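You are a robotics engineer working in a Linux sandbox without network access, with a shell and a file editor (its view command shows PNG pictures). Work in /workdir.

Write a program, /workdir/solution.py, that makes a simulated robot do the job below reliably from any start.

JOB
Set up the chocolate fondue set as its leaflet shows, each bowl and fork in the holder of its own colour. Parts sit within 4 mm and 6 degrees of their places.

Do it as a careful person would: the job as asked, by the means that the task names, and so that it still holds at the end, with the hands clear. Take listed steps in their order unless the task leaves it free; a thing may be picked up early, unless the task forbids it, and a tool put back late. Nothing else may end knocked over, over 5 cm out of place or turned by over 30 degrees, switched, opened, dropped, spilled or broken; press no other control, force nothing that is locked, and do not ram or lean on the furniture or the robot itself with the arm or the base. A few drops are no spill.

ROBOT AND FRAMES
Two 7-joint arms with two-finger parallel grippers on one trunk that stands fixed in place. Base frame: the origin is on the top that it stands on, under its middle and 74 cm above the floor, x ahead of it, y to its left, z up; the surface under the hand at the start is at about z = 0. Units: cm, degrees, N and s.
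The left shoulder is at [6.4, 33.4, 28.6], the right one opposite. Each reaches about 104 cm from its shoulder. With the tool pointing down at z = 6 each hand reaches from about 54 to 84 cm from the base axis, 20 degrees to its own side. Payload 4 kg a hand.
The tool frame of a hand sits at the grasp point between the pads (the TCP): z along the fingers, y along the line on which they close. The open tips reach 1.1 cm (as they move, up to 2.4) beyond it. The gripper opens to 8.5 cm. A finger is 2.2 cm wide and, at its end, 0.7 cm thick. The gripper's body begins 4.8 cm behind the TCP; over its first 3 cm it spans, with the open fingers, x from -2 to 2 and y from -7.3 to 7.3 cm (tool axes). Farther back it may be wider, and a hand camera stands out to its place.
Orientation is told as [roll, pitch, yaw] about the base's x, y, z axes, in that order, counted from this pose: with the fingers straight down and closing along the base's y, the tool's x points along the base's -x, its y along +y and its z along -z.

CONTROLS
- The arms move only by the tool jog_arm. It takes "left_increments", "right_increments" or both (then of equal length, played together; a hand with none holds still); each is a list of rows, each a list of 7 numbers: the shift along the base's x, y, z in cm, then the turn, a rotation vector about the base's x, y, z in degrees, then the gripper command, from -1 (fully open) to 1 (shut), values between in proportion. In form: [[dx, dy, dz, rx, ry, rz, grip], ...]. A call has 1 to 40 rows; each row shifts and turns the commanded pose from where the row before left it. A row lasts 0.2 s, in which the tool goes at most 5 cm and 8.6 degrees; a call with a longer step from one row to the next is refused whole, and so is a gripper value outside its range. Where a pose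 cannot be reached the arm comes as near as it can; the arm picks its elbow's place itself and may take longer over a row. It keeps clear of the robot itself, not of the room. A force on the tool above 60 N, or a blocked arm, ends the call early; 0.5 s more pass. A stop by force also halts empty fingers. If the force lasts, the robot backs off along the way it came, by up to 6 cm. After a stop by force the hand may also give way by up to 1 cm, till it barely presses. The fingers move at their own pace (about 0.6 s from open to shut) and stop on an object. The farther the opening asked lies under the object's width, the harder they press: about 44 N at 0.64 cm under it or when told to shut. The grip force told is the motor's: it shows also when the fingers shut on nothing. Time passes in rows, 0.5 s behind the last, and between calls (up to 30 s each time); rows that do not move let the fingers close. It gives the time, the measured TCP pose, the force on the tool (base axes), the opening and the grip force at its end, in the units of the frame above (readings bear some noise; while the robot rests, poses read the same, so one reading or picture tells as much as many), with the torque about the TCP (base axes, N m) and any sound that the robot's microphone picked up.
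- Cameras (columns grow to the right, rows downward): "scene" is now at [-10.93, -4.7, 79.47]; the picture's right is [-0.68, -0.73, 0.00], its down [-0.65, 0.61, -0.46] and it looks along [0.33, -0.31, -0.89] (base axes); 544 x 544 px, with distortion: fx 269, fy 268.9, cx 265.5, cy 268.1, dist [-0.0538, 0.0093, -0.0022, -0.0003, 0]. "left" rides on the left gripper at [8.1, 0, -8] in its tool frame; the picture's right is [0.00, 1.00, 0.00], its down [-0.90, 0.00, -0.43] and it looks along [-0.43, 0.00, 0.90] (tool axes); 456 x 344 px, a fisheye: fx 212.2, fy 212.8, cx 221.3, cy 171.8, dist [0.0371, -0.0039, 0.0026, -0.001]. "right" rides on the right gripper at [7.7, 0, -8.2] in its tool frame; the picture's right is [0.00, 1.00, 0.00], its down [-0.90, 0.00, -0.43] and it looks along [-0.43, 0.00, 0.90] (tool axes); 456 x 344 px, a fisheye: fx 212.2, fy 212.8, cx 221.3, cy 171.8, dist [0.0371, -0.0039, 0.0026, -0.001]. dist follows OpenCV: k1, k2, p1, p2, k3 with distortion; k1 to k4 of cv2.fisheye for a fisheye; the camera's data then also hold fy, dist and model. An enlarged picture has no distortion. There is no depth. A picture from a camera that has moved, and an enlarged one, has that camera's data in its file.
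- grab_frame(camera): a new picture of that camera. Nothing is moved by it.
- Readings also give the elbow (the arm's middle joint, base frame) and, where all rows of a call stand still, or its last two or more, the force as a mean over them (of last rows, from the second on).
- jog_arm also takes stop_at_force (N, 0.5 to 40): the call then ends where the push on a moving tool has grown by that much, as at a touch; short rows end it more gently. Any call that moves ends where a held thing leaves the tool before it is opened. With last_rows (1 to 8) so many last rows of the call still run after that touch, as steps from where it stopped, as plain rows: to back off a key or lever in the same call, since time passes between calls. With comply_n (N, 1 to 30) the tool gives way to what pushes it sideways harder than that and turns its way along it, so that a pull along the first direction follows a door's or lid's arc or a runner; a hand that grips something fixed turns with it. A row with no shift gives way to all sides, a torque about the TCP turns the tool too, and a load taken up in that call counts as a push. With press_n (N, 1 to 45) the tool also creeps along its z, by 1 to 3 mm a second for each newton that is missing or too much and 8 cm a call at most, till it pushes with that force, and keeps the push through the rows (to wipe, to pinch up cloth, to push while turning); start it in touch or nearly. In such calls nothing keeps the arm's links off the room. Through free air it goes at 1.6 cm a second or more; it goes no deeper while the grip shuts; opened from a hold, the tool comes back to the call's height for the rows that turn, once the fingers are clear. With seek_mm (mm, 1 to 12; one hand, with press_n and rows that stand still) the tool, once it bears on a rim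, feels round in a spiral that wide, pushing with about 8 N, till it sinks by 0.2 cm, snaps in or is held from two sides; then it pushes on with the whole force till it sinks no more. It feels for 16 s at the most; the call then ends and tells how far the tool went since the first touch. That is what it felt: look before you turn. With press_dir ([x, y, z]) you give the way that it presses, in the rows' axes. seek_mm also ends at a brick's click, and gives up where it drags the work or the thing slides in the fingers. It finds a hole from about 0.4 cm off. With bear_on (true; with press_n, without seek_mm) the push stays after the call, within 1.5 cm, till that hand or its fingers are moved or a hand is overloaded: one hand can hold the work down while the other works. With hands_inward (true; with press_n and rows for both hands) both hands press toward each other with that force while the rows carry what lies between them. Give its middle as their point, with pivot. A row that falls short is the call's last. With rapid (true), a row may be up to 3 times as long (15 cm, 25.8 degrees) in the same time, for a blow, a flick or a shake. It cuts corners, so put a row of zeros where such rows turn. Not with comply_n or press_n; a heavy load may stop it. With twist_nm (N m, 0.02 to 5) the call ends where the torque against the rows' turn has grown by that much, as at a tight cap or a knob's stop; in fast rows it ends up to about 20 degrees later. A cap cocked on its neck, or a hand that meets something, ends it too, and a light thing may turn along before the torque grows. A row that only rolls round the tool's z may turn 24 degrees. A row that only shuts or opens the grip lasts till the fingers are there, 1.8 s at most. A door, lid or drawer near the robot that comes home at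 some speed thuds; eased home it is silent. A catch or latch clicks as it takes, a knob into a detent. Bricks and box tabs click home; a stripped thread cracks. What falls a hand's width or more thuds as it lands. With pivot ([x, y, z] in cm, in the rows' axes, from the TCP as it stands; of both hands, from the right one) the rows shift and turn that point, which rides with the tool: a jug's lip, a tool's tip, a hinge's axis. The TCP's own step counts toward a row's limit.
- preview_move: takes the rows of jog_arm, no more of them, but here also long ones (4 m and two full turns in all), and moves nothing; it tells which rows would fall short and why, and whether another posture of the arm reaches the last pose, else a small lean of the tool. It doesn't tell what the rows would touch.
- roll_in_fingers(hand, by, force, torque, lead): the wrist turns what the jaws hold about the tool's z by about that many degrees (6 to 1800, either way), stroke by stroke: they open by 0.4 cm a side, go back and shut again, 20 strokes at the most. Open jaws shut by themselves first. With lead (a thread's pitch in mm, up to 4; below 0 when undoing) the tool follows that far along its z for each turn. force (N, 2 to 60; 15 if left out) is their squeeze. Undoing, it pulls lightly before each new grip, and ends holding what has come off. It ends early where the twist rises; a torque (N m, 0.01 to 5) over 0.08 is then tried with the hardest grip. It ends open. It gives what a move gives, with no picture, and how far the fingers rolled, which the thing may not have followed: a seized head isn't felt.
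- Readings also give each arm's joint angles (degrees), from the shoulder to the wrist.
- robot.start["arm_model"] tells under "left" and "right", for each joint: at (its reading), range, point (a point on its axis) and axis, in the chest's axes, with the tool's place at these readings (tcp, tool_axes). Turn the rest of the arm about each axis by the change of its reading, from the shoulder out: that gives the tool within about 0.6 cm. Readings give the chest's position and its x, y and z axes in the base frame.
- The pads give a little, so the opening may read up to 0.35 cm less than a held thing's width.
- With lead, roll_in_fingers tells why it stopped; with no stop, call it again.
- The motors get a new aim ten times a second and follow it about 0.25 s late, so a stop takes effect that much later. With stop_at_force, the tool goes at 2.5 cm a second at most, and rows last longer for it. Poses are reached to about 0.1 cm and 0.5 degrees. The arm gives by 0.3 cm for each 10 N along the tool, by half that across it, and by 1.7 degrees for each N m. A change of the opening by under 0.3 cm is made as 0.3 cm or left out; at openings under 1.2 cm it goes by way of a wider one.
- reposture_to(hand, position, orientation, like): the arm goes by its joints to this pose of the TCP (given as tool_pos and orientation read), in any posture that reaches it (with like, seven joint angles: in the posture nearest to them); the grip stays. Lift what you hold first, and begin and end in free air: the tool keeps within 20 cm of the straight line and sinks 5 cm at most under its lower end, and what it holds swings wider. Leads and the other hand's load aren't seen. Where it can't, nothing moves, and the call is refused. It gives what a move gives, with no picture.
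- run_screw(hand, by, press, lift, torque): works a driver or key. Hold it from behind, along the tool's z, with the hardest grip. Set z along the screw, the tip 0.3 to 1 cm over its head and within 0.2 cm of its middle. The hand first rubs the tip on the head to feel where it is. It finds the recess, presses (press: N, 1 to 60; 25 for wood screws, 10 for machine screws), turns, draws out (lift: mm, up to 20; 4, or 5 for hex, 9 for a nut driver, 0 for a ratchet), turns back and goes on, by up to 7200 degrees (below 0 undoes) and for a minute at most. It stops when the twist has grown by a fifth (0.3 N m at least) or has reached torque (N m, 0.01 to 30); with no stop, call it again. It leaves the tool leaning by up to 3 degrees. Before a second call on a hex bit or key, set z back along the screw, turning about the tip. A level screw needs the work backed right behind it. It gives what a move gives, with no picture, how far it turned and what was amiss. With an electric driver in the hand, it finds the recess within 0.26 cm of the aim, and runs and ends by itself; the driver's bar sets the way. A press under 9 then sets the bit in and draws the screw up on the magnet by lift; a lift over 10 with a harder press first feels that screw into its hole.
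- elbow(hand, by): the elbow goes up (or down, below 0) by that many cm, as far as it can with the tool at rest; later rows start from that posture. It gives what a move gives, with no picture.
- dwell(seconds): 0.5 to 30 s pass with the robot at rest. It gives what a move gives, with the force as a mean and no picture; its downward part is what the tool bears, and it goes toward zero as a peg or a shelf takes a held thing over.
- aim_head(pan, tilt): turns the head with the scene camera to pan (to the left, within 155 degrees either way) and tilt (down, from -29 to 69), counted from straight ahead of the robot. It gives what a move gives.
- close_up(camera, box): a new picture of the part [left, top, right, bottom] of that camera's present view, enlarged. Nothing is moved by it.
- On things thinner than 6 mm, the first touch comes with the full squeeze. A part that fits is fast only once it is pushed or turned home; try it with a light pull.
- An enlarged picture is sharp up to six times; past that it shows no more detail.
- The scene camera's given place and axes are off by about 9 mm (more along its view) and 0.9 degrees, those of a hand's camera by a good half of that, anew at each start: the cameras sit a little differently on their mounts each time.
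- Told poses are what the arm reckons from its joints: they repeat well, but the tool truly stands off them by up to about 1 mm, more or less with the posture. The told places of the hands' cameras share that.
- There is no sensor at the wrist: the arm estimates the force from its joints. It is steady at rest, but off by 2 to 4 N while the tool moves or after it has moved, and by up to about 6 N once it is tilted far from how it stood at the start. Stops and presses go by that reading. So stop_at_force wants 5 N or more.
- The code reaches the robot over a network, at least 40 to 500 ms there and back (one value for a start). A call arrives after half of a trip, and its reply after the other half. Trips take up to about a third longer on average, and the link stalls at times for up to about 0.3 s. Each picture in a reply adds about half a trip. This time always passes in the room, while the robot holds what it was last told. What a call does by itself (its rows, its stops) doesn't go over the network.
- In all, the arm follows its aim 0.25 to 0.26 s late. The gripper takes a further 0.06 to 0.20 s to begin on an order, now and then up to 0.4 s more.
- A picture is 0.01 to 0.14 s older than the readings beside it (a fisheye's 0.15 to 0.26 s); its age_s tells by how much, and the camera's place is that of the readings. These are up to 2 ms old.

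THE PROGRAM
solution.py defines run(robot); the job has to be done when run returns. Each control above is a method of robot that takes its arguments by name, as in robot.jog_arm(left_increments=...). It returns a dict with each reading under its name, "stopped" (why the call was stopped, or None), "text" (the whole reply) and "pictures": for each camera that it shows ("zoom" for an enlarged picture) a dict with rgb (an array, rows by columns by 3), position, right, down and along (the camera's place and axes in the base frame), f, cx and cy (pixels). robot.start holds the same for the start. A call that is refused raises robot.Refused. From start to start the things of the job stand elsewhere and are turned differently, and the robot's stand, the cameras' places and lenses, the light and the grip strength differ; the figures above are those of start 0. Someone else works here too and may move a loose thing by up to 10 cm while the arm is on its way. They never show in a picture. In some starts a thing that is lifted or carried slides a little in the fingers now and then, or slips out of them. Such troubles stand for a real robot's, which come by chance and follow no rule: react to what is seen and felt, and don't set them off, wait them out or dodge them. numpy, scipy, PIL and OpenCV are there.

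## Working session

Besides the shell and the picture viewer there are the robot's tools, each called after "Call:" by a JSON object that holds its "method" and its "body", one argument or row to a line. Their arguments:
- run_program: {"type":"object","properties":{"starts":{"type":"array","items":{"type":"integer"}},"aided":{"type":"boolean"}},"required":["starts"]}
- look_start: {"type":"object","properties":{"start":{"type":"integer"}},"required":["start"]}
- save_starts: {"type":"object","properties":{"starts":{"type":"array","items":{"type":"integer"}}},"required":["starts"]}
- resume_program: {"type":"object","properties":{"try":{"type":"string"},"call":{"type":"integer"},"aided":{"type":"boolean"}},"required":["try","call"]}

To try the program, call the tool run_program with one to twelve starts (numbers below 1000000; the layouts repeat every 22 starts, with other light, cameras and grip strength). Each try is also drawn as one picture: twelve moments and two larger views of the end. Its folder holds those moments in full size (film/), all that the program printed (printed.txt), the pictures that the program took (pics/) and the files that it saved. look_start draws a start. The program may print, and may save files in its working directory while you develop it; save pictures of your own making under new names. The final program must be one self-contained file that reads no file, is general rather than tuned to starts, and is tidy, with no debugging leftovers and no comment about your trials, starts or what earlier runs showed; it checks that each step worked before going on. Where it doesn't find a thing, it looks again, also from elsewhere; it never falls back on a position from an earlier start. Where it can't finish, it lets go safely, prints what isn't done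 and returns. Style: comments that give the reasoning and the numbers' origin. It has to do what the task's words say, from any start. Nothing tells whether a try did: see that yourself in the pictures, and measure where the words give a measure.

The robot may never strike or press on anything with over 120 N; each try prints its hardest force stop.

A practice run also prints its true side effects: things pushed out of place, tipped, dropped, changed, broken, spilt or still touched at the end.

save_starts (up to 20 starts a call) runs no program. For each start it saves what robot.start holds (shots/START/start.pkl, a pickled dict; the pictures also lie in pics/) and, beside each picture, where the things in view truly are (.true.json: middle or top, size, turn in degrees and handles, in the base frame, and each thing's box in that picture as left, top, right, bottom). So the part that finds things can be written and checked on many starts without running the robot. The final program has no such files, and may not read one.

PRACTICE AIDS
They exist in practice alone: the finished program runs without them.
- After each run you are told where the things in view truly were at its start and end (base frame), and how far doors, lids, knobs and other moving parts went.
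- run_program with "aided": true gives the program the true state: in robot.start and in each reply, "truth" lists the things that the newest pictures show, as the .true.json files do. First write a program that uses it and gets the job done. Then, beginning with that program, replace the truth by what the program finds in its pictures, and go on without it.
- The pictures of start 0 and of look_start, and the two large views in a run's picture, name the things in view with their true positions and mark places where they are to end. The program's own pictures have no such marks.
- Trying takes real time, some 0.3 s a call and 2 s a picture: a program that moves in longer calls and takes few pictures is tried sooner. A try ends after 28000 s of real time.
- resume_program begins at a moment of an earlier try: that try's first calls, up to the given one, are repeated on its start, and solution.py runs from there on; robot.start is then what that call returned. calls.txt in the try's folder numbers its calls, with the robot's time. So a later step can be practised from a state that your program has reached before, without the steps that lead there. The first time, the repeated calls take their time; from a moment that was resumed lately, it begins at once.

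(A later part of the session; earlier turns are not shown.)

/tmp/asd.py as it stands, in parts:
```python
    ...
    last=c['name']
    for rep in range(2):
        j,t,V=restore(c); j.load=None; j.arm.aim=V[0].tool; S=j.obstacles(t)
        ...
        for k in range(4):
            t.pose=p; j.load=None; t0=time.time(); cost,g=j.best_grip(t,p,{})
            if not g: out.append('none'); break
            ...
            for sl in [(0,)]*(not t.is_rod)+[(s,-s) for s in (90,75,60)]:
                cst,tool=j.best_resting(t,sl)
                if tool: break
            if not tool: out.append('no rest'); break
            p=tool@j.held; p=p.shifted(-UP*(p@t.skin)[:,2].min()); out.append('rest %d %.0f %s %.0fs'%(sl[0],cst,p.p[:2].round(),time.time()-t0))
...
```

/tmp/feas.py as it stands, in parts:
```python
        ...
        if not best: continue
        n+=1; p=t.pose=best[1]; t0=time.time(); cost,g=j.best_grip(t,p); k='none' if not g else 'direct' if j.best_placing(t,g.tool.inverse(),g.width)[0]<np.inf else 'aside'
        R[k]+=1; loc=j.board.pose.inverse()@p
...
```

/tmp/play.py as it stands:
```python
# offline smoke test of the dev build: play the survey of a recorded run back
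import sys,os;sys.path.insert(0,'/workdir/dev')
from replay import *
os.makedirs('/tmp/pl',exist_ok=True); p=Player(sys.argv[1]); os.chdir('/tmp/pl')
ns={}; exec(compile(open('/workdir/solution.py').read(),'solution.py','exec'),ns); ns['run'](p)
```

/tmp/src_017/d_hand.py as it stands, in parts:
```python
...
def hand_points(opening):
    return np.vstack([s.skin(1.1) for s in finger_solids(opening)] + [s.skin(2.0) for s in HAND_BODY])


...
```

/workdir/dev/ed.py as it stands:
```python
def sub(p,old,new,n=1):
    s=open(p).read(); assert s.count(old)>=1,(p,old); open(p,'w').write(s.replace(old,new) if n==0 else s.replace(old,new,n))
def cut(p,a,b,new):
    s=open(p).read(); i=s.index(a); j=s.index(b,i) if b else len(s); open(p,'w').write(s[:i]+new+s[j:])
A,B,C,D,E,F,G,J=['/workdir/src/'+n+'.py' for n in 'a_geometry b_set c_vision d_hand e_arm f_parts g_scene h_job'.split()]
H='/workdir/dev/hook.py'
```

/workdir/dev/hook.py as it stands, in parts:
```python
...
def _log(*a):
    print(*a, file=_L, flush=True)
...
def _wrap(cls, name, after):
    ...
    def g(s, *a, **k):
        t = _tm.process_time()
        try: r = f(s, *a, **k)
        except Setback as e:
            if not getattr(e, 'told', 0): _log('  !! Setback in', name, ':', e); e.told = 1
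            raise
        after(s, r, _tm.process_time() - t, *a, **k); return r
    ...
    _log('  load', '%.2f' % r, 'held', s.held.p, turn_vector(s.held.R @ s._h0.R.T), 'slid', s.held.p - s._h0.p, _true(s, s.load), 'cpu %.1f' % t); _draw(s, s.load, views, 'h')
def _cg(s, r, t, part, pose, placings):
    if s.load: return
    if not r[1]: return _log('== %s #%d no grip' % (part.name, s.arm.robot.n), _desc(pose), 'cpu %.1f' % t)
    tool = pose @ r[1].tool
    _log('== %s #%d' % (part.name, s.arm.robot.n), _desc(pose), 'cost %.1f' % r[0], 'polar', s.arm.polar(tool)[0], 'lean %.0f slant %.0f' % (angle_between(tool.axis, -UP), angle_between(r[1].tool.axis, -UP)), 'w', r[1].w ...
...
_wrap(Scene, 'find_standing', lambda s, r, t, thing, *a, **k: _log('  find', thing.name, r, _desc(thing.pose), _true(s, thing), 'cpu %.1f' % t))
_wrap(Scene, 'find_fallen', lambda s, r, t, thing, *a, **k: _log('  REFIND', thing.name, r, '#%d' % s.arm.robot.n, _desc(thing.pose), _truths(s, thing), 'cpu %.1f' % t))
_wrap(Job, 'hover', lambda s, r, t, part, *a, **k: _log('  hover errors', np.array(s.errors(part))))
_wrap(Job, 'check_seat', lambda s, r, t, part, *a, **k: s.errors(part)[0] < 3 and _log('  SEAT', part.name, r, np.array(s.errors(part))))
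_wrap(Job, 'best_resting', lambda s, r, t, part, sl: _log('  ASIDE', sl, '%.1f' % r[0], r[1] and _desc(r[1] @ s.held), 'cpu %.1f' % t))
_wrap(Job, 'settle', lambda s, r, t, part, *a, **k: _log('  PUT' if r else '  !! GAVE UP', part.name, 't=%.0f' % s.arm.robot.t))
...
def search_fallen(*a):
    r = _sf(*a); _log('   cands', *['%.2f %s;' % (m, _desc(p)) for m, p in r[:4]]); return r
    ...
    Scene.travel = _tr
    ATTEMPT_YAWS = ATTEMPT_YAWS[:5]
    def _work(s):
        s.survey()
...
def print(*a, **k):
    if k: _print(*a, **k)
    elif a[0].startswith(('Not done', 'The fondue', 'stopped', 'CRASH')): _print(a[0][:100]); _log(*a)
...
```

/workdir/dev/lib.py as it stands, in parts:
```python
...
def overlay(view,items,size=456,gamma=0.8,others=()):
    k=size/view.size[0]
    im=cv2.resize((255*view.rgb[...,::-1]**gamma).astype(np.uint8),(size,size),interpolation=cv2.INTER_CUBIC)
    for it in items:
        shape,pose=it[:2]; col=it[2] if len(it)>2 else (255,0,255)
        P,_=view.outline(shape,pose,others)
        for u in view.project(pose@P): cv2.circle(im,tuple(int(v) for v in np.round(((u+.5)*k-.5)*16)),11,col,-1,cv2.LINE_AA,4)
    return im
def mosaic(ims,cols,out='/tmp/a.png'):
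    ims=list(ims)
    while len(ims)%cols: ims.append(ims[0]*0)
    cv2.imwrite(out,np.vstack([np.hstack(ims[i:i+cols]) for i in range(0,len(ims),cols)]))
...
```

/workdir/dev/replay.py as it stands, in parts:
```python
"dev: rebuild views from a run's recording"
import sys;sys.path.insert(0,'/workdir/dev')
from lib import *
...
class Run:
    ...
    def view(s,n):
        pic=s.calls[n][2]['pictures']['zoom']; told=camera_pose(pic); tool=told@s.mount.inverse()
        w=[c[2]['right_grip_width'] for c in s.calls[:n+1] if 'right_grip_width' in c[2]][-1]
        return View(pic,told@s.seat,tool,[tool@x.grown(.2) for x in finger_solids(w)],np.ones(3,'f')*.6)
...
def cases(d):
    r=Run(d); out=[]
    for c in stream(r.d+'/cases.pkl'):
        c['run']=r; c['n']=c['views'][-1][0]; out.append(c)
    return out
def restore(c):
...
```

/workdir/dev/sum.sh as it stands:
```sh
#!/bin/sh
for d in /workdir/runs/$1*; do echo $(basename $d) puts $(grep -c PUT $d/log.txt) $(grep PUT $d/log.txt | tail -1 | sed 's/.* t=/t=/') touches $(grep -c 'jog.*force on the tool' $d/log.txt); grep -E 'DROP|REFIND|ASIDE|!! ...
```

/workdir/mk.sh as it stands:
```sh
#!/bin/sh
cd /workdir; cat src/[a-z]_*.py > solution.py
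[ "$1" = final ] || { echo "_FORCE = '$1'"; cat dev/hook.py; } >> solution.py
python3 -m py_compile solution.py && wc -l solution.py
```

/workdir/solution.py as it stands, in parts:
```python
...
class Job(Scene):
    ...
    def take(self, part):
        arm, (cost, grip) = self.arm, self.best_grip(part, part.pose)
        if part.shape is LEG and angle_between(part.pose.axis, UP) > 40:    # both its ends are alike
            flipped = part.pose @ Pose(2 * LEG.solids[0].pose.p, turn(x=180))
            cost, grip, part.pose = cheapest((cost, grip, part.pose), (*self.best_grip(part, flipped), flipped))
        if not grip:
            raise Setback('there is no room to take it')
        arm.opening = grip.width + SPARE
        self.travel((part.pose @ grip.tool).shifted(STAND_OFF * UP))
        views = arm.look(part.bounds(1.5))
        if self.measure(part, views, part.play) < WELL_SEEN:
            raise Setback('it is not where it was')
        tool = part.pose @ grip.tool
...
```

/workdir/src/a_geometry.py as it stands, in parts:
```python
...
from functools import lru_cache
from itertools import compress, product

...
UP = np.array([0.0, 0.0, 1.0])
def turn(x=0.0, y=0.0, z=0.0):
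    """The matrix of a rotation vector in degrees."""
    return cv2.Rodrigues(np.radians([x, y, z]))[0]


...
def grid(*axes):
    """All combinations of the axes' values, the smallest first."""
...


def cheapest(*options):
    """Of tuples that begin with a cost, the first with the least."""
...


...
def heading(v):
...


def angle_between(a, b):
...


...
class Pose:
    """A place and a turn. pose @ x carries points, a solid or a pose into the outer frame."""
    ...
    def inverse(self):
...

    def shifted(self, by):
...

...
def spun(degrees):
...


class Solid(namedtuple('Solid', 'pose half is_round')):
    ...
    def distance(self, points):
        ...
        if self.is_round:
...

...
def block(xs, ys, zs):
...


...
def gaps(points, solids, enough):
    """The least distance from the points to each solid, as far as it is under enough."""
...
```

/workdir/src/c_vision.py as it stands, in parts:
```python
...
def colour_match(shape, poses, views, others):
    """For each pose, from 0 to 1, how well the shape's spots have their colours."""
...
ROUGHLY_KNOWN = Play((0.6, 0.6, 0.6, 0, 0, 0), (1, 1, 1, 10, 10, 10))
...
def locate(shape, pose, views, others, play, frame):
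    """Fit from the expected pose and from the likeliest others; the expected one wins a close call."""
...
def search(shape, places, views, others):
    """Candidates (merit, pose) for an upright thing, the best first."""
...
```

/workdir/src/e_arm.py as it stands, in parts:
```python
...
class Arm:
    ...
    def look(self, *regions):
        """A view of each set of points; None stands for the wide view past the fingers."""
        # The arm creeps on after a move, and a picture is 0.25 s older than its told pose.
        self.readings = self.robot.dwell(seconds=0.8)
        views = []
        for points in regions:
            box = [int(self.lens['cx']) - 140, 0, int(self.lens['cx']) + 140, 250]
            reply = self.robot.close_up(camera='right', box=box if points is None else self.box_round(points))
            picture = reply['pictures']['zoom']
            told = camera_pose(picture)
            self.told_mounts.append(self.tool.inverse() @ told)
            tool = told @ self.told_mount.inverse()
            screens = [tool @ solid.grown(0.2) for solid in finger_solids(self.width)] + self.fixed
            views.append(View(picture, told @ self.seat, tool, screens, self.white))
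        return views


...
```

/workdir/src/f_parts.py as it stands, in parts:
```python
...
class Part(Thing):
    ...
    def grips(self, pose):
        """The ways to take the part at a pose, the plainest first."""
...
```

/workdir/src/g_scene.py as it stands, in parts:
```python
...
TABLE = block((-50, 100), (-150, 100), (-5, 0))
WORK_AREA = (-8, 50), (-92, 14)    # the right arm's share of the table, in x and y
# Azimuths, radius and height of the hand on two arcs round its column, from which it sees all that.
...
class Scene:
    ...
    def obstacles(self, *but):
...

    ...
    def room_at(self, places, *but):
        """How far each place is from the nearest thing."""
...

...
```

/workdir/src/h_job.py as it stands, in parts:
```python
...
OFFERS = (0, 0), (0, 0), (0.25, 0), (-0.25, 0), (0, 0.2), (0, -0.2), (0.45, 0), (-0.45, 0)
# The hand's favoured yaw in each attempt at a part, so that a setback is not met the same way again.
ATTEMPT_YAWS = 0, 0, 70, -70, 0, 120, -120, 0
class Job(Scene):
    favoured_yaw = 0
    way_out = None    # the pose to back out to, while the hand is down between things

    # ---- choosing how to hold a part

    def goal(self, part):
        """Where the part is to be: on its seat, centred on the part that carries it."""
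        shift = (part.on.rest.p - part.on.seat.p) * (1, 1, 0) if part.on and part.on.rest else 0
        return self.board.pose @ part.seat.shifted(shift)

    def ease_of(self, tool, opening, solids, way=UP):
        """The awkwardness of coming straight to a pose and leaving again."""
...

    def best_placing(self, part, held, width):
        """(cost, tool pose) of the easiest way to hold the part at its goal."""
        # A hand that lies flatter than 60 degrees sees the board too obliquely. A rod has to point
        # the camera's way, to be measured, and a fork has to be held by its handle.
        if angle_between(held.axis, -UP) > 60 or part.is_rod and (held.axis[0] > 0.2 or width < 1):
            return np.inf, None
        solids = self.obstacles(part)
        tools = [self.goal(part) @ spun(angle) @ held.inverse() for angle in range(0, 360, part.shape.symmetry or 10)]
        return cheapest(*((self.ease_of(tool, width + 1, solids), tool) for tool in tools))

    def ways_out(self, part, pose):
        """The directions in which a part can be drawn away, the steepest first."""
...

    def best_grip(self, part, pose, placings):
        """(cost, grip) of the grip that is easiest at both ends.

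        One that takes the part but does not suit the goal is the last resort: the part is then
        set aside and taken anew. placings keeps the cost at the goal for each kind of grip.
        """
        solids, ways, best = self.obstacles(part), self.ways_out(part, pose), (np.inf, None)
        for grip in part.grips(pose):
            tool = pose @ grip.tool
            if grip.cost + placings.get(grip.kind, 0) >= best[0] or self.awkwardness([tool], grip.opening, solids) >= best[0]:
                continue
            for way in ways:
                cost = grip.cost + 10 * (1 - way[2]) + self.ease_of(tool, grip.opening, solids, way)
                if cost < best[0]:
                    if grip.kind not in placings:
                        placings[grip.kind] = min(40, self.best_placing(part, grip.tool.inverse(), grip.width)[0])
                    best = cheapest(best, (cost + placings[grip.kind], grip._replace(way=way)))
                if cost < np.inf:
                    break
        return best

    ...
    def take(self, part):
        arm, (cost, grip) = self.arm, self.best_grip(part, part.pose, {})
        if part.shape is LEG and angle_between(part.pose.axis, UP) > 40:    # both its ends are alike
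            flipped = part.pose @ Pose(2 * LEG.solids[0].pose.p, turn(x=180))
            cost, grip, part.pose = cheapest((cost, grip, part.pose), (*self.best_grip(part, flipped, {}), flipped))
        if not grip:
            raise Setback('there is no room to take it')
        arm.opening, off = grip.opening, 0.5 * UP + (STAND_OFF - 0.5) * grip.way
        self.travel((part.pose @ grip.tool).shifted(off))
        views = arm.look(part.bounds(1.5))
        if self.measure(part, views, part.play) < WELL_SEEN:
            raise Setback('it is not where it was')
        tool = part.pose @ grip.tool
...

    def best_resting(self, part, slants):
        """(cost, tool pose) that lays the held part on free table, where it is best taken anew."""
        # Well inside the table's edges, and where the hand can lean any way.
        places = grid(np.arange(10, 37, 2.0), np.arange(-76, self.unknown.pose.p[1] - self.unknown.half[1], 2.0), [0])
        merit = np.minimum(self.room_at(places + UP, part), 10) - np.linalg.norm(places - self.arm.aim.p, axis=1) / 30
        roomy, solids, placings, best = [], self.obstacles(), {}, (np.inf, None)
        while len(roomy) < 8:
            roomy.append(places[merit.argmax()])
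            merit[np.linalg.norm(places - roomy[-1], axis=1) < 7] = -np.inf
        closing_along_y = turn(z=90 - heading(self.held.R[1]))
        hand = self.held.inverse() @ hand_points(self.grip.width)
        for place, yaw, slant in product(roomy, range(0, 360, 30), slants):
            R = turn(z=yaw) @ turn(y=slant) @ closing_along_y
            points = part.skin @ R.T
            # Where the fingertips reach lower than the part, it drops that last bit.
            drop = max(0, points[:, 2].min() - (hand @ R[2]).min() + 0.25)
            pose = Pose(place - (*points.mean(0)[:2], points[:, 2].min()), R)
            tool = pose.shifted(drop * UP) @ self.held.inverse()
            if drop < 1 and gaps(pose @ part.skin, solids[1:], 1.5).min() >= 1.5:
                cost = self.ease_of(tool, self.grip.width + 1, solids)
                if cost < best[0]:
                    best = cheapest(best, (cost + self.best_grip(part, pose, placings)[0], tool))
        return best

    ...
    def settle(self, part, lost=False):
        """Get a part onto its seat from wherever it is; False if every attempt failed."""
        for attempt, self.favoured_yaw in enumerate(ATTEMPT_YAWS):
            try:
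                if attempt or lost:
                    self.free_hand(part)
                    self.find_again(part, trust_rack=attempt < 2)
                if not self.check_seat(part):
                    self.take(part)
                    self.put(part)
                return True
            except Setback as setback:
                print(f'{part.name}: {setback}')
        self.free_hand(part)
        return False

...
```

```bash
cd /workdir; python3 - <<'E'
import sys; sys.path.insert(0,'dev')
from ed import *
sub(J,"    def best_grip(self, part, pose, placings):","    def best_grip(self, part, pose):")
sub(J,'''        set aside and taken anew. placings keeps the cost at the goal for each kind of grip.
        """
        solids, ways, best = self.obstacles(part), self.ways_out(part, pose), (np.inf, None)
''','''        set aside and taken anew.
        """
        solids, ways, placings, best = self.obstacles(part), self.ways_out(part, pose), {}, (np.inf, None)
''')
sub(J,"self.best_grip(part, part.pose, {})","self.best_grip(part, part.pose)")
sub(J,"self.best_grip(part, flipped, {})","self.best_grip(part, flipped)")
sub(H,'''def _cg(s, r, t, part, pose, placings):
    if s.load: return
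''','''def _cg(s, r, t, part, pose):
''')
cut(J,"    def best_resting(","        if tool:\n            with suppress",'''    def free_places(self, part):
        """The roomiest places, 7 cm apart and well inside the table's edges."""
        places = grid(np.arange(10, 39, 2.0), np.arange(-80, self.unknown.pose.p[1] - self.unknown.half[1], 2.0), [0])
        room, roomy = self.room_at(places + UP, part), []
        while len(roomy) < 24 and room.max() > 2.5:
            roomy.append(places[room.argmax()])
            room[np.linalg.norm(places - roomy[-1], axis=1) < 7] = 0
        return roomy

    def best_resting(self, part, slant):
        """(cost, tool pose) that lays the held part on free table at a slant, where it is best taken anew."""
        R = turn(y=slant) @ turn(z=90 - heading(self.held.R[1]))
        points = part.skin @ R.T
        rest = Pose(-np.r_[(points.min(0) + points.max(0))[:2] / 2, points[:, 2].min()], R)
        # Where the fingertips reach lower than the part, it drops that last bit.
        drop = max(0, 0.25 - (rest @ self.held.inverse() @ hand_points(self.grip.width))[:, 2].min())
        suited = (grip for grip in part.grips(rest) if self.best_placing(part, grip.tool.inverse(), grip.width)[0] < 30)
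        regrips, solids, best = list(islice(suited, 12)), self.obstacles(), (np.inf, None)
        for place, yaw in product(self.free_places(part) if drop < 1 else (), range(0, 360, 20)):
            pose = Pose(place) @ spun(yaw) @ rest
            tool, skin = pose.shifted(drop * UP) @ self.held.inverse(), pose @ part.skin
            cost = drop + np.linalg.norm(place - self.arm.aim.p) / 30 + self.ease_of(tool, self.grip.width + 1, solids)
            if cost < best[0] and skin[:, 0].max() < 43 and gaps(skin, solids[1:], 1.5).min() >= 1.5:
                cost += min([40] + [grip.cost + self.ease_of(pose @ grip.tool, grip.opening, solids) for grip in regrips])
                best = cheapest(best, (cost, tool))
        return best

    def set_aside(self, part):
        """Lay the held part on the table: upright, else on its side, else as flat as the hand allows."""
        options = [(0,)] * (not part.is_rod) + [(slant, -slant) for slant in (90, 75, 60)] * bool(part.can_lie)
        tool = next(filter(None, (cheapest(*(self.best_resting(part, slant) for slant in slants))[1] for slants in options)), None)
''')
sub(A,"import compress, product","import compress, islice, product")
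sub(J,'''        # A hand that lies flatter than 60 degrees sees the board too obliquely. A rod has to point
        # the camera's way, to be measured, and a fork has to be held by its handle.
        if angle_between(held.axis, -UP) > 60 or''','''        # A rod has to point the camera's way, to be measured, and a fork has to be held by its handle.
        if angle_between(held.axis, -UP) > self.most_slant or''')
cut(J,"# The hand's favoured yaw in each attempt","    way_out = None",'''# For each attempt at a part: the hand's favoured yaw, so that a setback is not met the same way again,
# and the most it may slant at the goal. From 60 degrees on, the camera no longer sees the holder.
ATTEMPTS = (0, 60), (0, 60), (70, 60), (-70, 60), (0, 95), (120, 60), (-120, 95), (0, 60), (0, 95)


class Job(Scene):
    favoured_yaw, most_slant = ATTEMPTS[0]
''')
sub(J,"for attempt, self.favoured_yaw in enumerate(ATTEMPT_YAWS):","for attempt, (self.favoured_yaw, self.most_slant) in enumerate(ATTEMPTS):")
sub(H,"    ATTEMPT_YAWS = ATTEMPT_YAWS[:5]\n","    ATTEMPTS = ATTEMPTS[:6]\n")
s=open('/tmp/asd.py').read().replace("j.best_grip(t,p,{})","j.best_grip(t,p)").replace("j.best_resting(t,sl)","cheapest(*(j.best_resting(t,s) for s in sl))").replace("range(2)","range(1)"); open('/tmp/asd.py','w').write(s)
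s=open('/tmp/feas.py').read(); open('/tmp/feas.py','w').write(s)
E
(timeout 500 python3 /tmp/asd.py 'leg [13]|cup|blue|green bowl' 017_start7 017_start9 > /tmp/f1 &  timeout 500 python3 /tmp/asd.py 'leg 2|tea|yellow|green fork' 017_start8 017_start12 > /tmp/f2; wait); cat /tmp/f1 /tmp/f2 | sed 's/  */ /g'
```

```text
7 burner cup take 46 [ 0.6 0.9 180. 36. 0. ] 1s | rest 90 11 [ 33. -66.] 15s | take 15 [ 1.6 0. 0. -54. -12. ] 3s | PLACE 2.3
7 leg 1 take 46 [ 6.1 0.4 180. 36. 0. ] 1s | rest 90 10 [ 39. -66.] 3s | take 9 [ 6.1 0.4 0. -36. 0. ] 0s | PLACE 0.0
7 leg 3 none
7 blue bowl take 51 [ 2.5 0.9 0. -18. 12. ] 1s | rest 90 10 [ 24. -80.] 6s | take 11 [ 2.5 0.9 0. -45. -12. ] 2s | PLACE 1.7
7 green bowl take 50 [ 0.8 0.9 0. -18. 0. ] 1s | rest 90 10 [ 29. -77.] 5s | take 9 [ 2.5 0.9 0. -36. 0. ] 1s | PLACE 1.1
7 blue fork take 46 [ 14.2 0.4 180. 27. 0. ] 1s | rest 90 8 [ 34. -87.] 4s | take 7 [ 14.2 0.4 0. -36. 0. ] 1s | PLACE 0.3
9 burner cup take 47 [ 0.6 0.9 180. 36. 0. ] 2s | rest 90 12 [ 39. -63.] 10s | take 14 [ 1.6 0. 0. -54. -12. ] 3s | PLACE 2.3
9 leg 1 take 46 [ 1.4 0.4 180. 36. 0. ] 0s | rest 90 10 [ 25. -82.] 4s | take 8 [ 6.1 0.4 0. -36. 0. ] 1s | PLACE 0.0
9 leg 3 take 46 [ 3.8 0.4 180. 45. 0. ] 1s | rest 90 10 [ 25. -82.] 4s | take 8 [ 6.1 0.4 0. -36. 0. ] 1s | PLACE 0.0
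9 blue bowl take 13 [ 2.5 0. 0. -54. 12. ] 3s | PLACE 1.2
9 green bowl take 51 [ 1.6 0.9 180. 27. 12. ] 1s | rest 90 10 [ 22. -80.] 6s | take 9 [ 2.5 0.9 0. -36. 0. ] 1s | PLACE 1.1
9 blue fork take 45 [ 14.2 0.4 180. 45. 0. ] 2s | rest 90 8 [ 34. -87.] 4s | take 7 [ 14.2 0.4 0. -36. 0. ] 1s | PLACE 0.3
8 tea light take 48 [ 1.2 0. 180. 45. 0. ] 1s | rest 0 5 [ 38. -80.] 4s | take 3 [ 0 15 0 0] 2s | PLACE 2.5
8 leg 2 take 46 [ 6.1 0.4 180. 36. 0. ] 1s | rest 90 9 [ 42. -79.] 6s | take 7 [ 6.1 0.4 0. -36. 0. ] 1s | PLACE 0.2
8 yellow bowl take 51 [ 2.5 0.9 0. -18. 12. ] 1s | rest 90 41 [40. -9.] 15s | take 46 [ 2.5 0.9 180. 45. 0. ] 3s | rest 0 5 [ 38. -76.] 5s | take 2 [ 1 20 -1 0] 1s | PLACE 0.7
8 yellow fork take 52 [5.8 0.4 0. 0. 0. ] 1s | rest 90 9 [ 34. -87.] 4s | take 7 [ 12.4 0.4 0. -36. 0. ] 1s | PLACE 0.1
8 green fork take 45 [ 14.2 0.4 180. 45. 0. ] 1s | rest 90 9 [ 34. -87.] 4s | take 7 [ 14.2 0.4 0. -36. 0. ] 1s | PLACE 0.2
12 tea light take 46 [ 0.5 0.9 180. 36. 0. ] 1s | rest 90 11 [ 29. -80.] 13s | take 13 [ 1.2 0. 0. -54. 0. ] 4s | PLACE 3.1
12 leg 2 take 47 [ 1.4 0.4 180. 36. 0. ] 1s | rest 90 10 [ 28. -83.] 4s | take 8 [ 6.1 0.4 0. -36. 0. ] 1s | PLACE 0.0
12 yellow bowl take 46 [ 0.8 0.9 180. 36. 0. ] 1s | rest 0 9 [ 26. -80.] 21s | take 6 [ 1 35 -1 0] 2s | PLACE 2.9
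12 yellow fork take 51 [ 3.7 0.4 0. -9. 0. ] 1s | rest 90 9 [ 34. -87.] 4s | take 6 [ 14.2 0.4 0. -36. 0. ] 1s | PLACE 0.0
12 green fork take 46 [ 7.8 0.4 180. 36. 0. ] 1s | rest 90 9 [ 34. -87.] 4s | take 6 [ 14.2 0.4 0. -36. 0. ] 1s | PLACE 0.1
```

```bash
cd /workdir; python3 - <<'E'
import sys; sys.path.insert(0,'dev')
from ed import *
sub(J,'''        """The roomiest places, 7 cm apart and well inside the table's edges."""''','''        """The roomiest places on the table, 7 cm apart."""''')
sub(J,"skin[:, 0].max() < 43 and gaps","INNER_TABLE.distance(skin).max() < 0 and gaps")
sub(G,"WORK_AREA = ","INNER_TABLE = block((5, 43), (-84, 14), (-1, 20))    # 4 cm or more inside its edges\nWORK_AREA = ")
sub(H,"lambda s, r, t, part, sl: _log('  ASIDE'","lambda s, r, t, part, sl: r[1] and _log('  ASIDE'")
E
./mk.sh fork; python3 /tmp/play.py 017_start7 2>&1 | tail -3; tail -5 /tmp/pl/log.txt | cut -c1-200
```

```text
1667 solution.py
CRASH
EOFError: (285, 'jog_arm')

CRASH                           ^^^^^^^^^^^^^^^^^^^^^^^^^^
EOFError: (285, 'jog_arm')
```

Call:
{"method": "run_program", "body": {
  "starts": [7,8,12],
  "aided": true
}}

```text
start 7: the program ran to its end; ended at 2940 s after 1503 calls; force stops 0; side effects: fondue fork red on the floor; picture: runs/018_start7/film.png
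truly, at the start (base frame, cm): fondue board middle [25.0, -46.5, 3.8], turned 90.0 degrees; burner cup middle [6.3, -53.2, 1.1], turned 15.0 degrees; tea light middle [40.6, -68.3, 0.8], turned 105.0 degrees; stand leg middle [27.5, -21.3, 4.6], turned 74.0 degrees; stand leg middle [28.9, -16.5, 4.6], turned 74.0 degrees; stand leg middle [30.2, -11.7, 4.6], turned 74.0 degrees; pot ring middle [23.8, -76.3, 0.9], turned 93.0 degrees; fondue pot middle [8.5, -71.2, 3.3], turned 13.0 degrees; fondue pot lid middle [39.6, -79.9, 1.8], turned 125.0 degrees; green dip bowl middle [40.9, -28.1, 1.6], turned -61.0 degrees; green fondue fork middle [23.7, -17.4, 8.5], turned 74.0 degrees; yellow dip bowl middle [41.1, -8.9, 1.6], turned -15.0 degrees; yellow fondue fork middle [24.9, -13.0, 8.5], turned 74.0 degrees; red dip bowl middle [41.8, -44.9, 1.6], turned -32.0 degrees; red fondue fork middle [26.2, -8.6, 8.5], turned 74.0 degrees; blue dip bowl middle [39.9, -18.0, 1.6], turned -29.0 degrees
truly, at the end (base frame, cm): fondue board middle [25.0, -46.5, 3.8], turned 90.0 degrees; burner cup middle [25.0, -46.5, 2.7], turned 39.0 degrees; tea light middle [25.0, -46.6, 3.8], turned 126.0 degrees; stand leg middle [27.6, -42.0, 5.4], turned 60.0 degrees; stand leg middle [19.8, -46.5, 5.4], turned 40.0 degrees; stand leg middle [27.6, -51.0, 5.4], turned 30.0 degrees; pot ring middle [25.0, -46.5, 8.8], turned 90.0 degrees; fondue pot middle [27.6, -46.5, 12.4], turned 90.0 degrees; fondue pot lid middle [25.0, -46.4, 16.9], turned 144.0 degrees; green dip bowl middle [32.6, -37.0, 3.2], turned -60.0 degrees; green fondue fork middle [29.0, -40.3, 2.2], turned 7.0 degrees; yellow dip bowl middle [17.6, -37.0, 3.2], turned 63.0 degrees; yellow fondue fork middle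 [32.8, -11.4, 1.0], turned -65.0 degrees; red dip bowl middle [32.5, -56.1, 3.2], turned -40.0 degrees; red fondue fork middle [-1.4, -5.2, -73.4], turned -175.0 degrees; blue dip bowl middle [17.5, -56.1, 3.2], turned -118.0 degrees
Not done: blue fork, red fork, yellow fork, green fork

start 8: the program ran to its end; ended at 2248 s after 1116 calls; force stops 0; side effects: none; picture: runs/018_start8/film.png
truly, at the start (base frame, cm): fondue board middle [24.3, -31.2, 3.8], turned 88.0 degrees; burner cup middle [26.1, -49.8, 1.1], turned -44.0 degrees; tea light middle [41.9, -37.6, 0.8], turned 63.0 degrees; stand leg middle [16.9, -10.6, 4.6], turned 84.0 degrees; stand leg middle [17.5, -5.6, 4.6], turned 84.0 degrees; stand leg middle [18.0, -0.6, 4.6], turned 84.0 degrees; pot ring middle [21.0, -62.5, 0.9], turned 86.0 degrees; fondue pot middle [7.3, -55.6, 3.3], turned 1.0 degrees; fondue pot lid middle [37.9, -55.5, 1.8], turned 11.0 degrees; green dip bowl middle [37.7, 5.4, 1.6], turned -134.0 degrees; green fondue fork middle [12.5, -7.4, 8.5], turned 84.0 degrees; yellow dip bowl middle [37.0, -3.5, 1.6], turned -163.0 degrees; yellow fondue fork middle [13.0, -2.8, 8.5], turned 84.0 degrees; red dip bowl middle [41.6, -15.0, 1.6], turned -72.0 degrees; red fondue fork middle [13.5, 1.8, 8.5], turned 84.0 degrees; blue dip bowl middle [28.1, 3.8, 1.6], turned 13.0 degrees
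truly, at the end (base frame, cm): fondue board middle [24.3, -31.2, 3.8], turned 88.0 degrees; burner cup middle [24.3, -31.1, 2.7], turned 0.0 degrees; tea light middle [24.3, -31.1, 3.8], turned 84.0 degrees; stand leg middle [27.0, -26.8, 5.4], turned 98.0 degrees; stand leg middle [19.0, -31.0, 5.4], turned 98.0 degrees; stand leg middle [26.7, -35.7, 5.4], turned 58.0 degrees; pot ring middle [24.2, -31.2, 8.8], turned -152.0 degrees; fondue pot middle [26.7, -31.2, 12.4], turned 88.0 degrees; fondue pot lid middle [24.2, -31.2, 16.9], turned 53.0 degrees; green dip bowl middle [32.1, -21.9, 3.2], turned -49.0 degrees; green fondue fork middle [47.6, -46.2, 0.6], turned -143.0 degrees; yellow dip bowl middle [17.1, -21.4, 3.2], turned -158.0 degrees; yellow fondue fork middle [11.1, -21.9, 0.9], turned 172.0 degrees; red dip bowl middle [31.5, -40.9, 3.2], turned -121.0 degrees; red fondue fork middle [22.1, -10.7, 0.6], turned -31.0 degrees; blue dip bowl middle [16.5, -40.4, 3.2], turned -20.0 degrees
Not done: blue fork, red fork, yellow fork, green fork

start 12: the program ran to its end; ended at 2669 s after 1361 calls; force stops 0; side effects: fondue fork red on the floor; picture: runs/018_start12/film.png
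truly, at the start (base frame, cm): fondue board middle [25.0, -41.5, 3.8], turned 90.0 degrees; burner cup middle [41.8, -50.3, 1.1], turned -45.0 degrees; tea light middle [21.2, -59.7, 0.8], turned 91.0 degrees; stand leg middle [19.4, -22.0, 4.6], turned 90.0 degrees; stand leg middle [19.4, -17.0, 4.6], turned 90.0 degrees; stand leg middle [19.4, -12.0, 4.6], turned 90.0 degrees; pot ring middle [22.6, -70.6, 0.9], turned 87.0 degrees; fondue pot middle [6.8, -60.9, 3.3], turned -178.0 degrees; fondue pot lid middle [39.0, -75.3, 1.8], turned 140.0 degrees; green dip bowl middle [42.0, -33.1, 1.6], turned 37.0 degrees; green fondue fork middle [14.6, -19.3, 8.5], turned 90.0 degrees; yellow dip bowl middle [38.1, -4.5, 1.6], turned -63.0 degrees; yellow fondue fork middle [14.6, -14.7, 8.5], turned 90.0 degrees; red dip bowl middle [39.0, -18.9, 1.6], turned 55.0 degrees; red fondue fork middle [14.6, -10.1, 8.5], turned 90.0 degrees; blue dip bowl middle [4.2, -16.0, 1.6], turned 67.0 degrees
truly, at the end (base frame, cm): fondue board middle [25.0, -41.5, 3.8], turned 90.0 degrees; burner cup middle [25.1, -41.5, 2.7], turned -84.0 degrees; tea light middle [25.0, -41.5, 3.8], turned 114.0 degrees; stand leg middle [27.6, -37.0, 5.4], turned 70.0 degrees; stand leg middle [19.7, -41.5, 5.4], turned 61.0 degrees; stand leg middle [27.6, -46.0, 5.4], turned 41.0 degrees; pot ring middle [25.0, -41.4, 8.8], turned 90.0 degrees; fondue pot middle [27.4, -41.2, 12.4], turned 91.0 degrees; fondue pot lid middle [25.0, -41.2, 16.9], turned 165.0 degrees; green dip bowl middle [32.5, -32.0, 3.2], turned 45.0 degrees; green fondue fork middle [22.3, -18.9, 1.0], turned -79.0 degrees; yellow dip bowl middle [17.5, -32.0, 3.2], turned 9.0 degrees; yellow fondue fork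 middle [16.5, -37.0, 2.2], turned -75.0 degrees; red dip bowl middle [32.5, -51.1, 3.2], turned 1.0 degrees; red fondue fork middle [72.4, -13.8, -73.4], turned -22.0 degrees; blue dip bowl middle [17.5, -51.1, 3.2], turned -172.0 degrees
Not done: blue fork, red fork, yellow fork, green fork
```

```bash
cd /workdir; for s in 7 8 12; do echo == $s; grep -E 'DROP|REFIND|ASIDE|!! |Error|^==|SEAT.*False' runs/018_start$s/log.txt | sed -n '/blue fork/,$p' | sed -e 's/  */ /g' -e 's/ cpu.*//' -e 's/!! Setback in//' -e 's/stopped in row.*FORCED/F/' -e 's/polar//'| grep -v 'the held thing\|DROP' | cut -c1-150 | head -48; done
```

```text
== 7
== blue fork #296 [ 22.81 -21.87 0.8 ] tilt 0.0 cost 0.1  [20.23 33.52 15.54 0.21] lean 5 slant 5 w 1.2 way [0. 0. 1.]
 REFIND blue fork False #325 None []
 REFIND blue fork False #347 None []
 REFIND blue fork False #370 None []
  look_for : the blue fork was not found
 REFIND blue fork False #403 None []
 REFIND blue fork False #425 None []
  look_for : the blue fork was not found
 REFIND blue fork False #468 None []
 REFIND blue fork True #490 [ 50.07 -16.89 0.04] tilt 87.0 []
== blue fork #490 [ 50.07 -16.89 0.04] tilt 87.0 cost 50.8  [ 35.12 25.15 2.73 -19.66] lean 0 slant 87 w 1.2 way [0. 0. 1.]
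  take : it is not where it was
 REFIND blue fork False #511 None []
 REFIND blue fork False #533 None []
 REFIND blue fork False #555 None []
  look_for : the blue fork was not found
 REFIND blue fork False #599 None []
 REFIND blue fork False #621 None []
  look_for : the blue fork was not found
 !! GAVE UP blue fork t=1192
== red fork #624 [26.67 -8.62 0.8 ] tilt 0.0 cost 0.0  [31.96 49.7 15.45 4.03] lean 0 slant 0 w 1.2 way [0. 0. 1.]
 REFIND red fork False #646 None [([-1.4, -5.2, -73.4], 90)]
 REFIND red fork False #667 None [([-1.4, -5.2, -73.4], 90)]
 REFIND red fork False #682 None [([-1.4, -5.2, -73.4], 90)]
  look_for : the red fork was not found
 REFIND red fork False #706 None [([-1.4, -5.2, -73.4], 90)]
 REFIND red fork False #735 None [([-1.4, -5.2, -73.4], 90)]
  look_for : the red fork was not found
 REFIND red fork False #763 None [([-1.4, -5.2, -73.4], 90)]
 REFIND red fork False #788 None [([-1.4, -5.2, -73.4], 90)]
  look_for : the red fork was not found
 REFIND red fork False #815 None [([-1.4, -5.2, -73.4], 90)]
 REFIND red fork False #841 None [([-1.4, -5.2, -73.4], 90)]
  look_for : the red fork was not found
 REFIND red fork False #867 None [([-1.4, -5.2, -73.4], 90)]
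 REFIND red fork False #882 None [([-1.4, -5.2, -73.4], 90)]
  look_for : the red fork was not found
 !! GAVE UP red fork t=1670
== yellow fork #885 [ 25.38 -13.04 0.8 ] tilt 0.0 cost 0.2  [27.96 45.83 15.6 -2.1 ] lean 10 slant 10 w 1.2 way [0. 0. 1.]
 REFIND yellow fork False #913 None [([32.8, -11.4, 1.0], 93)]
 REFIND yellow fork False #937 None [([32.8, -11.4, 1.0], 93)]
 REFIND yellow fork False #961 None [([32.8, -11.4, 1.0], 93)]
  look_for : the yellow fork was not found
 REFIND yellow fork False #986 None [([32.8, -11.4, 1.0], 93)]
 REFIND yellow fork False #1009 None [([32.8, -11.4, 1.0], 93)]
  look_for : the yellow fork was not found
 REFIND yellow fork False #1034 None [([32.8, -11.4, 1.0], 93)]
 REFIND yellow fork False #1057 None [([32.8, -11.4, 1.0], 93)]
== 8
== blue fork #277 [ 12.31 -11.96 0.8 ] tilt 0.0 cost 0.2  [22.05 73.31 15.54 0.58] lean 5 slant 5 w 1.2 way [0. 0. 1.]
 REFIND blue fork False #306 None []
 REFIND blue fork False #330 None []
 REFIND blue fork False #353 None []
  look_for : the blue fork was not found
 REFIND blue fork False #379 None []
 REFIND blue fork False #402 None []
  look_for : the blue fork was not found
 REFIND blue fork False #428 None []
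 REFIND blue fork False #451 None []
  look_for : the blue fork was not found
 REFIND blue fork False #478 None []
 REFIND blue fork False #501 None []
  look_for : the blue fork was not found
 REFIND blue fork False #526 None []
 REFIND blue fork False #549 None []
  look_for : the blue fork was not found
 !! GAVE UP blue fork t=1091
== red fork #552 [13.78 1.77 0.8 ] tilt 0.0 cost 0.0  [35.64 77.39 15.45 -3.49] lean 0 slant 0 w 1.2 way [0. 0. 1.]
  take : it is not where it was
== red fork #572 [13.34 1.82 0.8 ] tilt 0.0 cost 0.0  [35.6 78.11 15.45 -1.18] lean 0 slant 0 w 1.2 way [0. 0. 1.]
 REFIND red fork False #600 None [([22.1, -10.7, 0.6], 90)]
 REFIND red fork False #623 None [([22.1, -10.7, 0.6], 90)]
 REFIND red fork False #645 None [([22.1, -10.7, 0.6], 90)]
  look_for : the red fork was not found
 REFIND red fork False #677 None [([22.1, -10.7, 0.6], 90)]
 REFIND red fork False #699 None [([22.1, -10.7, 0.6], 90)]
  look_for : the red fork was not found
 REFIND red fork False #726 None [([22.1, -10.7, 0.6], 90)]
 REFIND red fork False #756 None [([22.1, -10.7, 0.6], 90)]
  look_for : the red fork was not found
  route : there is no free way
 !! GAVE UP red fork t=1537
== yellow fork #762 [13.09 -2.77 0.8 ] tilt 0.0 cost 0.0  [31.13 76.8 15.54 0.12] lean 5 slant 5 w 1.2 way [0. 0. 1.]
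  take : it is not where it was
== yellow fork #777 [11.85 -2.4 0.8 ] tilt 0.0 cost 0.2  [ 31.23 79.13 15.54 -19.78] lean 5 slant 5 w 1.2 way [0. 0. 1.]
 REFIND yellow fork False #805 None [([11.1, -21.9, 0.9], 86)]
 REFIND yellow fork False #827 None [([11.1, -21.9, 0.9], 86)]
 REFIND yellow fork False #849 None [([11.1, -21.9, 0.9], 86)]
  look_for : the yellow fork was not found
 REFIND yellow fork False #874 None [([11.1, -21.9, 0.9], 86)]
 REFIND yellow fork False #896 None [([11.1, -21.9, 0.9], 86)]
  look_for : the yellow fork was not found
 REFIND yellow fork False #922 None [([11.1, -21.9, 0.9], 86)]
 REFIND yellow fork False #944 None [([11.1, -21.9, 0.9], 86)]
  look_for : the yellow fork was not found
 REFIND yellow fork False #969 None [([11.1, -21.9, 0.9], 86)]
 REFIND yellow fork False #991 None [([11.1, -21.9, 0.9], 86)]
== 12
== blue fork #304 [ 14.98 -23.74 0.8 ] tilt 0.0 cost 1.0  [13.12 46.41 15.68 23.51] lean 20 slant 20 w 1.2 way [0. 0. 1.]
 REFIND blue fork False #333 None []
 REFIND blue fork True #356 [ 21.28 -15.39 1.51] tilt 93.5 []
== blue fork #356 [ 21.28 -15.39 1.51] tilt 93.5 cost 45.7  [ 25.7 29.3 2.63 -64.62] lean 45 slant 49 w 0.4 way [0. 0. 1.]
  hover : it cannot be set in as it is held
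 ASIDE -90 9.9 [ 37.28 -77.35 0.98] tilt 90.0
 REFIND blue fork False #391 None []
 REFIND blue fork False #413 None []
 REFIND blue fork False #436 None []
  look_for : the blue fork was not found
 REFIND blue fork False #462 None []
 REFIND blue fork False #485 None []
  look_for : the blue fork was not found
 REFIND blue fork False #511 None []
 REFIND blue fork False #534 None []
  look_for : the blue fork was not found
 REFIND blue fork False #561 None []
 REFIND blue fork False #584 None []
  look_for : the blue fork was not found
 !! GAVE UP blue fork t=1163
== red fork #587 [15. -9.94 0.8 ] tilt 0.0 cost 0.0  [24.77 68.73 15.45 1.19] lean 0 slant 0 w 1.2 way [0. 0. 1.]
 REFIND red fork False #611 None [([72.4, -13.8, -73.4], 90)]
 REFIND red fork False #627 None [([72.4, -13.8, -73.4], 90)]
  route : there is no free way
 REFIND red fork False #662 None [([72.4, -13.8, -73.4], 90)]
 REFIND red fork False #679 None [([72.4, -13.8, -73.4], 90)]
 REFIND red fork False #694 None [([72.4, -13.8, -73.4], 90)]
  look_for : the red fork was not found
 REFIND red fork False #729 None [([72.4, -13.8, -73.4], 90)]
  route : there is no free way
 REFIND red fork False #766 None [([72.4, -13.8, -73.4], 90)]
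 REFIND red fork False #783 None [([72.4, -13.8, -73.4], 90)]
 REFIND red fork False #798 None [([72.4, -13.8, -73.4], 90)]
  look_for : the red fork was not found
 REFIND red fork False #823 None [([72.4, -13.8, -73.4], 90)]
 REFIND red fork False #838 None [([72.4, -13.8, -73.4], 90)]
  look_for : the red fork was not found
 !! GAVE UP red fork t=1640
== yellow fork #841 [ 14.99 -14.54 0.8 ] tilt 0.0 cost 0.2  [20.68 64.06 15.6 -4.14] lean 10 slant 10 w 1.2 way [0. 0. 1.]
 REFIND yellow fork False #870 None [([16.5, -37.0, 2.2], 90)]
 REFIND yellow fork False #896 None [([16.5, -37.0, 2.2], 90)]
 REFIND yellow fork False #913 None [([16.5, -37.0, 2.2], 90)]
  look_for : the yellow fork was not found
 REFIND yellow fork False #947 None [([16.5, -37.0, 2.2], 90)]
  route : there is no free way
  route : there is no free way
 REFIND yellow fork False #996 None [([16.5, -37.0, 2.2], 90)]
  route : there is no free way
```

```bash
cd /workdir; for s in 7 8 12; do grep -A12 -m1 'DROP' runs/018_start$s/log.txt >/dev/null; grep -E 'cands|REFIND' runs/018_start$s/log.txt | sed -e 's/  */ /g' | cut -c1-130 | head -5; done; cat > dev/near.py <<'E'
"dev: the far and near views of each recorded search"
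import sys;sys.path.insert(0,'/workdir/dev')
from replay import *
NAMES={'pot':'fondue pot','lid':'fondue pot lid'}
def tname(n):
    n=NAMES.get(n,n).replace(' bowl',' dip bowl').replace(' fork',' fondue fork')
    return 'stand leg' if n.startswith('leg') else n
def near_views(c,j,count=2):
    r=c['run']; ns=[n for n in range(c['n']+1,min(c['n']+20,len(r.calls))) if r.calls[n][0]=='close_up'][:count]; V=[]
    for n in ns:
        v=r.view(n); v.white=c['white']; V.append(v)
    return V
def truth(c):
    T=[t for v in c['views'] for t in c['run'].truth(v[0],tname(c['name']))]
    return list({tuple(t['centre']):t for t in T}.values())
def judge(c,t,p):
    h=max(s.pose.p[2]+s.half[2] for s in t.shape.solids)/2; T=truth(c); m=p@(h*UP)
    if not T: return '?%s'%m.round(0)
    x=min(T,key=lambda x:np.linalg.norm(m-x['centre'])); d=np.linalg.norm(m-x['centre'])
    return 'ok%.1f/%.0f'%(d,angle_between(p.axis,UP)-x['tilt']) if d<1 else 'X%s'%m.round(0)
def firsts(d,pat='.'):
    "the first search after each drop or set-aside"
    last=None
    for c in cases(d):
        if c['kind']=='find_fallen' and len(c['views'])<=3 and re.search(pat,c['name']+' %d'%c['n']): yield c
E
cat > /tmp/nv.py <<'E'
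import sys;sys.path.insert(0,'/workdir/dev')
from near import *
ims=[]
for d in sys.argv[2:]:
    for c in firsts(d,sys.argv[1]):
        j,t,V=restore(c); O=j.solids(t); places=grid(*(np.arange(*e,0.5) for e in c['args'][0]),np.arange(0.6,18,0.8))
        F=search_fallen(t.shape,places,V,O)
        if not F: print(d,c['n'],c['name'],'nothing'); continue
        t.pose=F[0][1]; N=near_views(c,j)
        G=search_fallen(t.shape,places[np.linalg.norm(places-t.middle,axis=1)<4],N,O)
        p,sh=locate(t.shape,t.pose,N,O,ROUGHLY_KNOWN,Pose(t.middle))
        print(d[9:],c['n'],c['name'],'far %.2f'%F[0][0],judge(c,t,t.pose),'near',*['%.2f %s'%(m,judge(c,t,q)) for m,q in G[:2]],'locate %.2f col %.2f'%(sh,colour_match(t.shape,[p],N,O)[0]),judge(c,t,p),flush=True)
        ims.append(overlay(N[0],[(t.shape,p)],320,others=O))
mosaic(ims,4)
E
python3 /tmp/nv.py . 018_start7 018_start8 018_start12 | sed 's/  */ /g'
```

```text
 cands 0.77 [ 39.8 -15.02 -0.12] tilt 2.3; 0.76 [ 39.94 -15.32 -0.11] tilt 8.6; 0.71 [ 40. -15.3 -0. ] tilt 9.1; 0.70 [ 40.06 -15.
 cands 0.96 [ 39.76 -14.93 -0.09] tilt 0.2; 0.95 [ 39.76 -14.93 -0.09] tilt 0.2; 0.59 [ 39.38 -15.02 -0.17] tilt 7.1; 0.52 [ 39.9 
 REFIND blue bowl True #173 [ 39.76 -14.93 -0.09] tilt 0.3 [([39.7, -14.9, 1.6], 0)] cpu 9.8
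 cands 0.61 [ 25.55 -19.24 1.41] tilt 93.5; 0.60 [ 25.55 -19.24 1.41] tilt 93.6; 0.59 [ 25.55 -19.24 1.44] tilt 93.7; 0.59 [ 25.55
 cands 0.40 [ 25.48 -18.62 1.45] tilt 94.1; 0.38 [ 25.47 -18.62 1.45] tilt 94.2; 0.35 [ 25.48 -18.61 1.18] tilt 92.4; 0.34 [ 25.47
 cands 0.59 [24.57 5.04 0.52] tilt 90.2; 0.58 [24.57 5.05 0.48] tilt 90.0; 0.55 [24.01 4.78 0.99] tilt 92.3; 0.54 [24.08 4.81 1.15
 cands 0.40 [25.01 3.97 5.97] tilt 111.8; 0.38 [24.94 5.15 0.09] tilt 87.3; 0.38 [25.03 3.92 6.3 ] tilt 112.8; 0.35 [25.62 3.21 8.
 REFIND blue fork False #306 None [] cpu 8.4
 cands 0.60 [24.64 5.06 0.07] tilt 88.1; 0.60 [24.53 5.01 0.71] tilt 90.8; 0.58 [24.53 5.01 0.72] tilt 90.9; 0.58 [24.53 5.01 0.72
 cands 0.42 [25.19 3.6 6.92] tilt 115.8; 0.41 [25.18 3.63 6.84] tilt 115.5; 0.38 [24.96 5.15 0.46] tilt 89.6; 0.33 [25.32 2.92 8.1
 cands 0.80 [ 42.83 -42.22 0.47] tilt 16.1; 0.78 [ 43.04 -42.43 -0.42] tilt 3.5; 0.76 [ 43. -42.46 -0.33] tilt 6.3; 0.75 [ 43.05 -
 cands 0.83 [ 43.02 -42.52 -0.05] tilt 0.3; 0.65 [ 43.05 -42.55 0.1 ] tilt 1.0; 0.44 [ 43.29 -43.1 0.22] tilt 17.0; 0.35 [ 43.25 -
 REFIND burner cup True #53 [ 43.01 -42.52 -0.05] tilt 0.6 [([43.1, -42.6, 1.1], 0)] cpu 17.1
 cands 0.60 [ 21.37 -15.26 1.61] tilt 94.3; 0.60 [ 21.28 -15.32 1.22] tilt 92.6; 0.59 [ 21.28 -15.33 1.14] tilt 92.2; 0.59 [ 21.27
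 cands 0.54 [ 21.26 -15.34 0.88] tilt 91.2; 0.53 [ 21.25 -15.35 0.87] tilt 91.2; 0.49 [ 21.31 -15.36 1.65] tilt 94.4; 0.48 [ 21.84
7 167 blue bowl far 0.77 ok0.2/2 near 0.97 ok0.1/0 0.96 ok0.1/0 locate 0.97 col 0.99 ok0.1/0
7 318 blue fork far 0.61 ?[ 33. -19. 1.] near 0.42 ?[ 42. -18. 0.] 0.42 ?[ 42. -18. 0.] locate 0.61 col 0.99 ?[ 33. -18. 1.]
7 505 blue fork far 0.58 ?[ 33. -19. 1.] near 0.39 ?[ 33. -18. 2.] 0.36 ?[ 42. -18. 0.] locate 0.58 col 0.99 ?[ 33. -19. 1.]
7 646 red fork far 0.00 X[ 25. -38. 14.] near 0.00 X[ 26. -39. 9.] 0.00 X[ 18. -44. 7.] locate 0.22 col 0.14 X[ 25. -38. 14.]
7 907 yellow fork far 0.38 ok0.4/3 near 0.24 X[35. -8. 6.] 0.24 X[41. -7. 2.] locate 0.55 col 0.69 ok0.1/2
7 1189 green fork far 0.41 X[ 30. -41. 4.] near 0.25 X[ 32. -45. 7.] 0.24 X[ 32. -45. 7.] locate 0.41 col 1.00 X[ 30. -41. 3.]
7 1286 green fork far 0.43 X[ 31. -44. 6.] near 0.38 X[ 30. -41. 3.] 0.30 X[ 30. -41. 4.] locate 0.19 col 0.95 X[ 31. -44. 6.]
8 299 blue fork far 0.59 ?[28. -2. 0.] near 0.39 ?[28. -3. 3.] 0.38 ?[28. -2. 0.] locate 0.59 col 1.00 ?[28. -2. 1.]
8 594 red fork far 0.50 ok0.3/-2 near 0.34 X[ 21. -10. 2.] 0.33 ok0.2/-1 locate 0.54 col 1.00 ok0.3/-2
8 799 yellow fork far 0.50 ok0.1/1 near 0.37 ok0.2/6 0.32 ok0.2/7 locate 0.72 col 0.99 ok0.1/1
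8 1016 green fork far 0.63 ok0.1/-1 near 0.57 ok0.1/0 0.57 ok0.1/0 locate 0.55 col 1.00 ok0.1/0
12 46 burner cup far 0.80 ok0.4/16 near 0.89 ok0.1/0 0.86 ok0.2/1 locate 0.56 col 1.00 ok0.4/16
12 326 blue fork far 0.60 ?[ 28. -20. 1.] near 0.53 ?[ 28. -20. 1.] 0.51 ?[ 28. -20. 1.] locate 0.50 col 1.00 ?[ 28. -20. 1.]
12 385 blue fork far 0.55 ?[ 30. -80. 0.] near 0.52 ?[ 21. -83. 1.] 0.52 ?[ 21. -83. 1.] locate 0.51 col 1.00 ?[ 30. -80. 1.]
12 611 red fork far 0.15 X[ 28. -35. 14.] near 0.11 X[ 26. -40. 8.] 0.08 X[ 30. -39. 10.] locate 0.30 col 0.60 X[ 28. -35. 13.]
12 662 red fork far 0.22 X[ -8. -49. 9.] near locate 0.00 col 0.00 X[ -8. -49. 9.]
12 766 red fork far 0.18 X[ -8. -50. 13.] near locate 0.00 col 0.00 X[ -8. -50. 13.]
12 863 yellow fork far 0.28 X[ 3. -41. 9.] near 0.08 X[ 1. -42. 9.] 0.06 X[ -0. -42. 7.] locate 0.11 col 0.47 X[ 4. -41. 8.]
12 1028 yellow fork far 0.18 X[-10. -42. 9.] near locate 0.00 col 0.00 X[-10. -42. 9.]
12 1087 green fork far 0.54 ok0.3/-2 near 0.32 X[ 31. -17. 1.] 0.32 X[ 31. -17. 1.] locate 0.58 col 0.94 ok0.2/-2
12 1202 green fork far 0.50 ok0.2/1 near 0.34 X[ 31. -17. 1.] 0.34 ok0.3/-3 locate 0.62 col 0.95 ok0.1/-1
```

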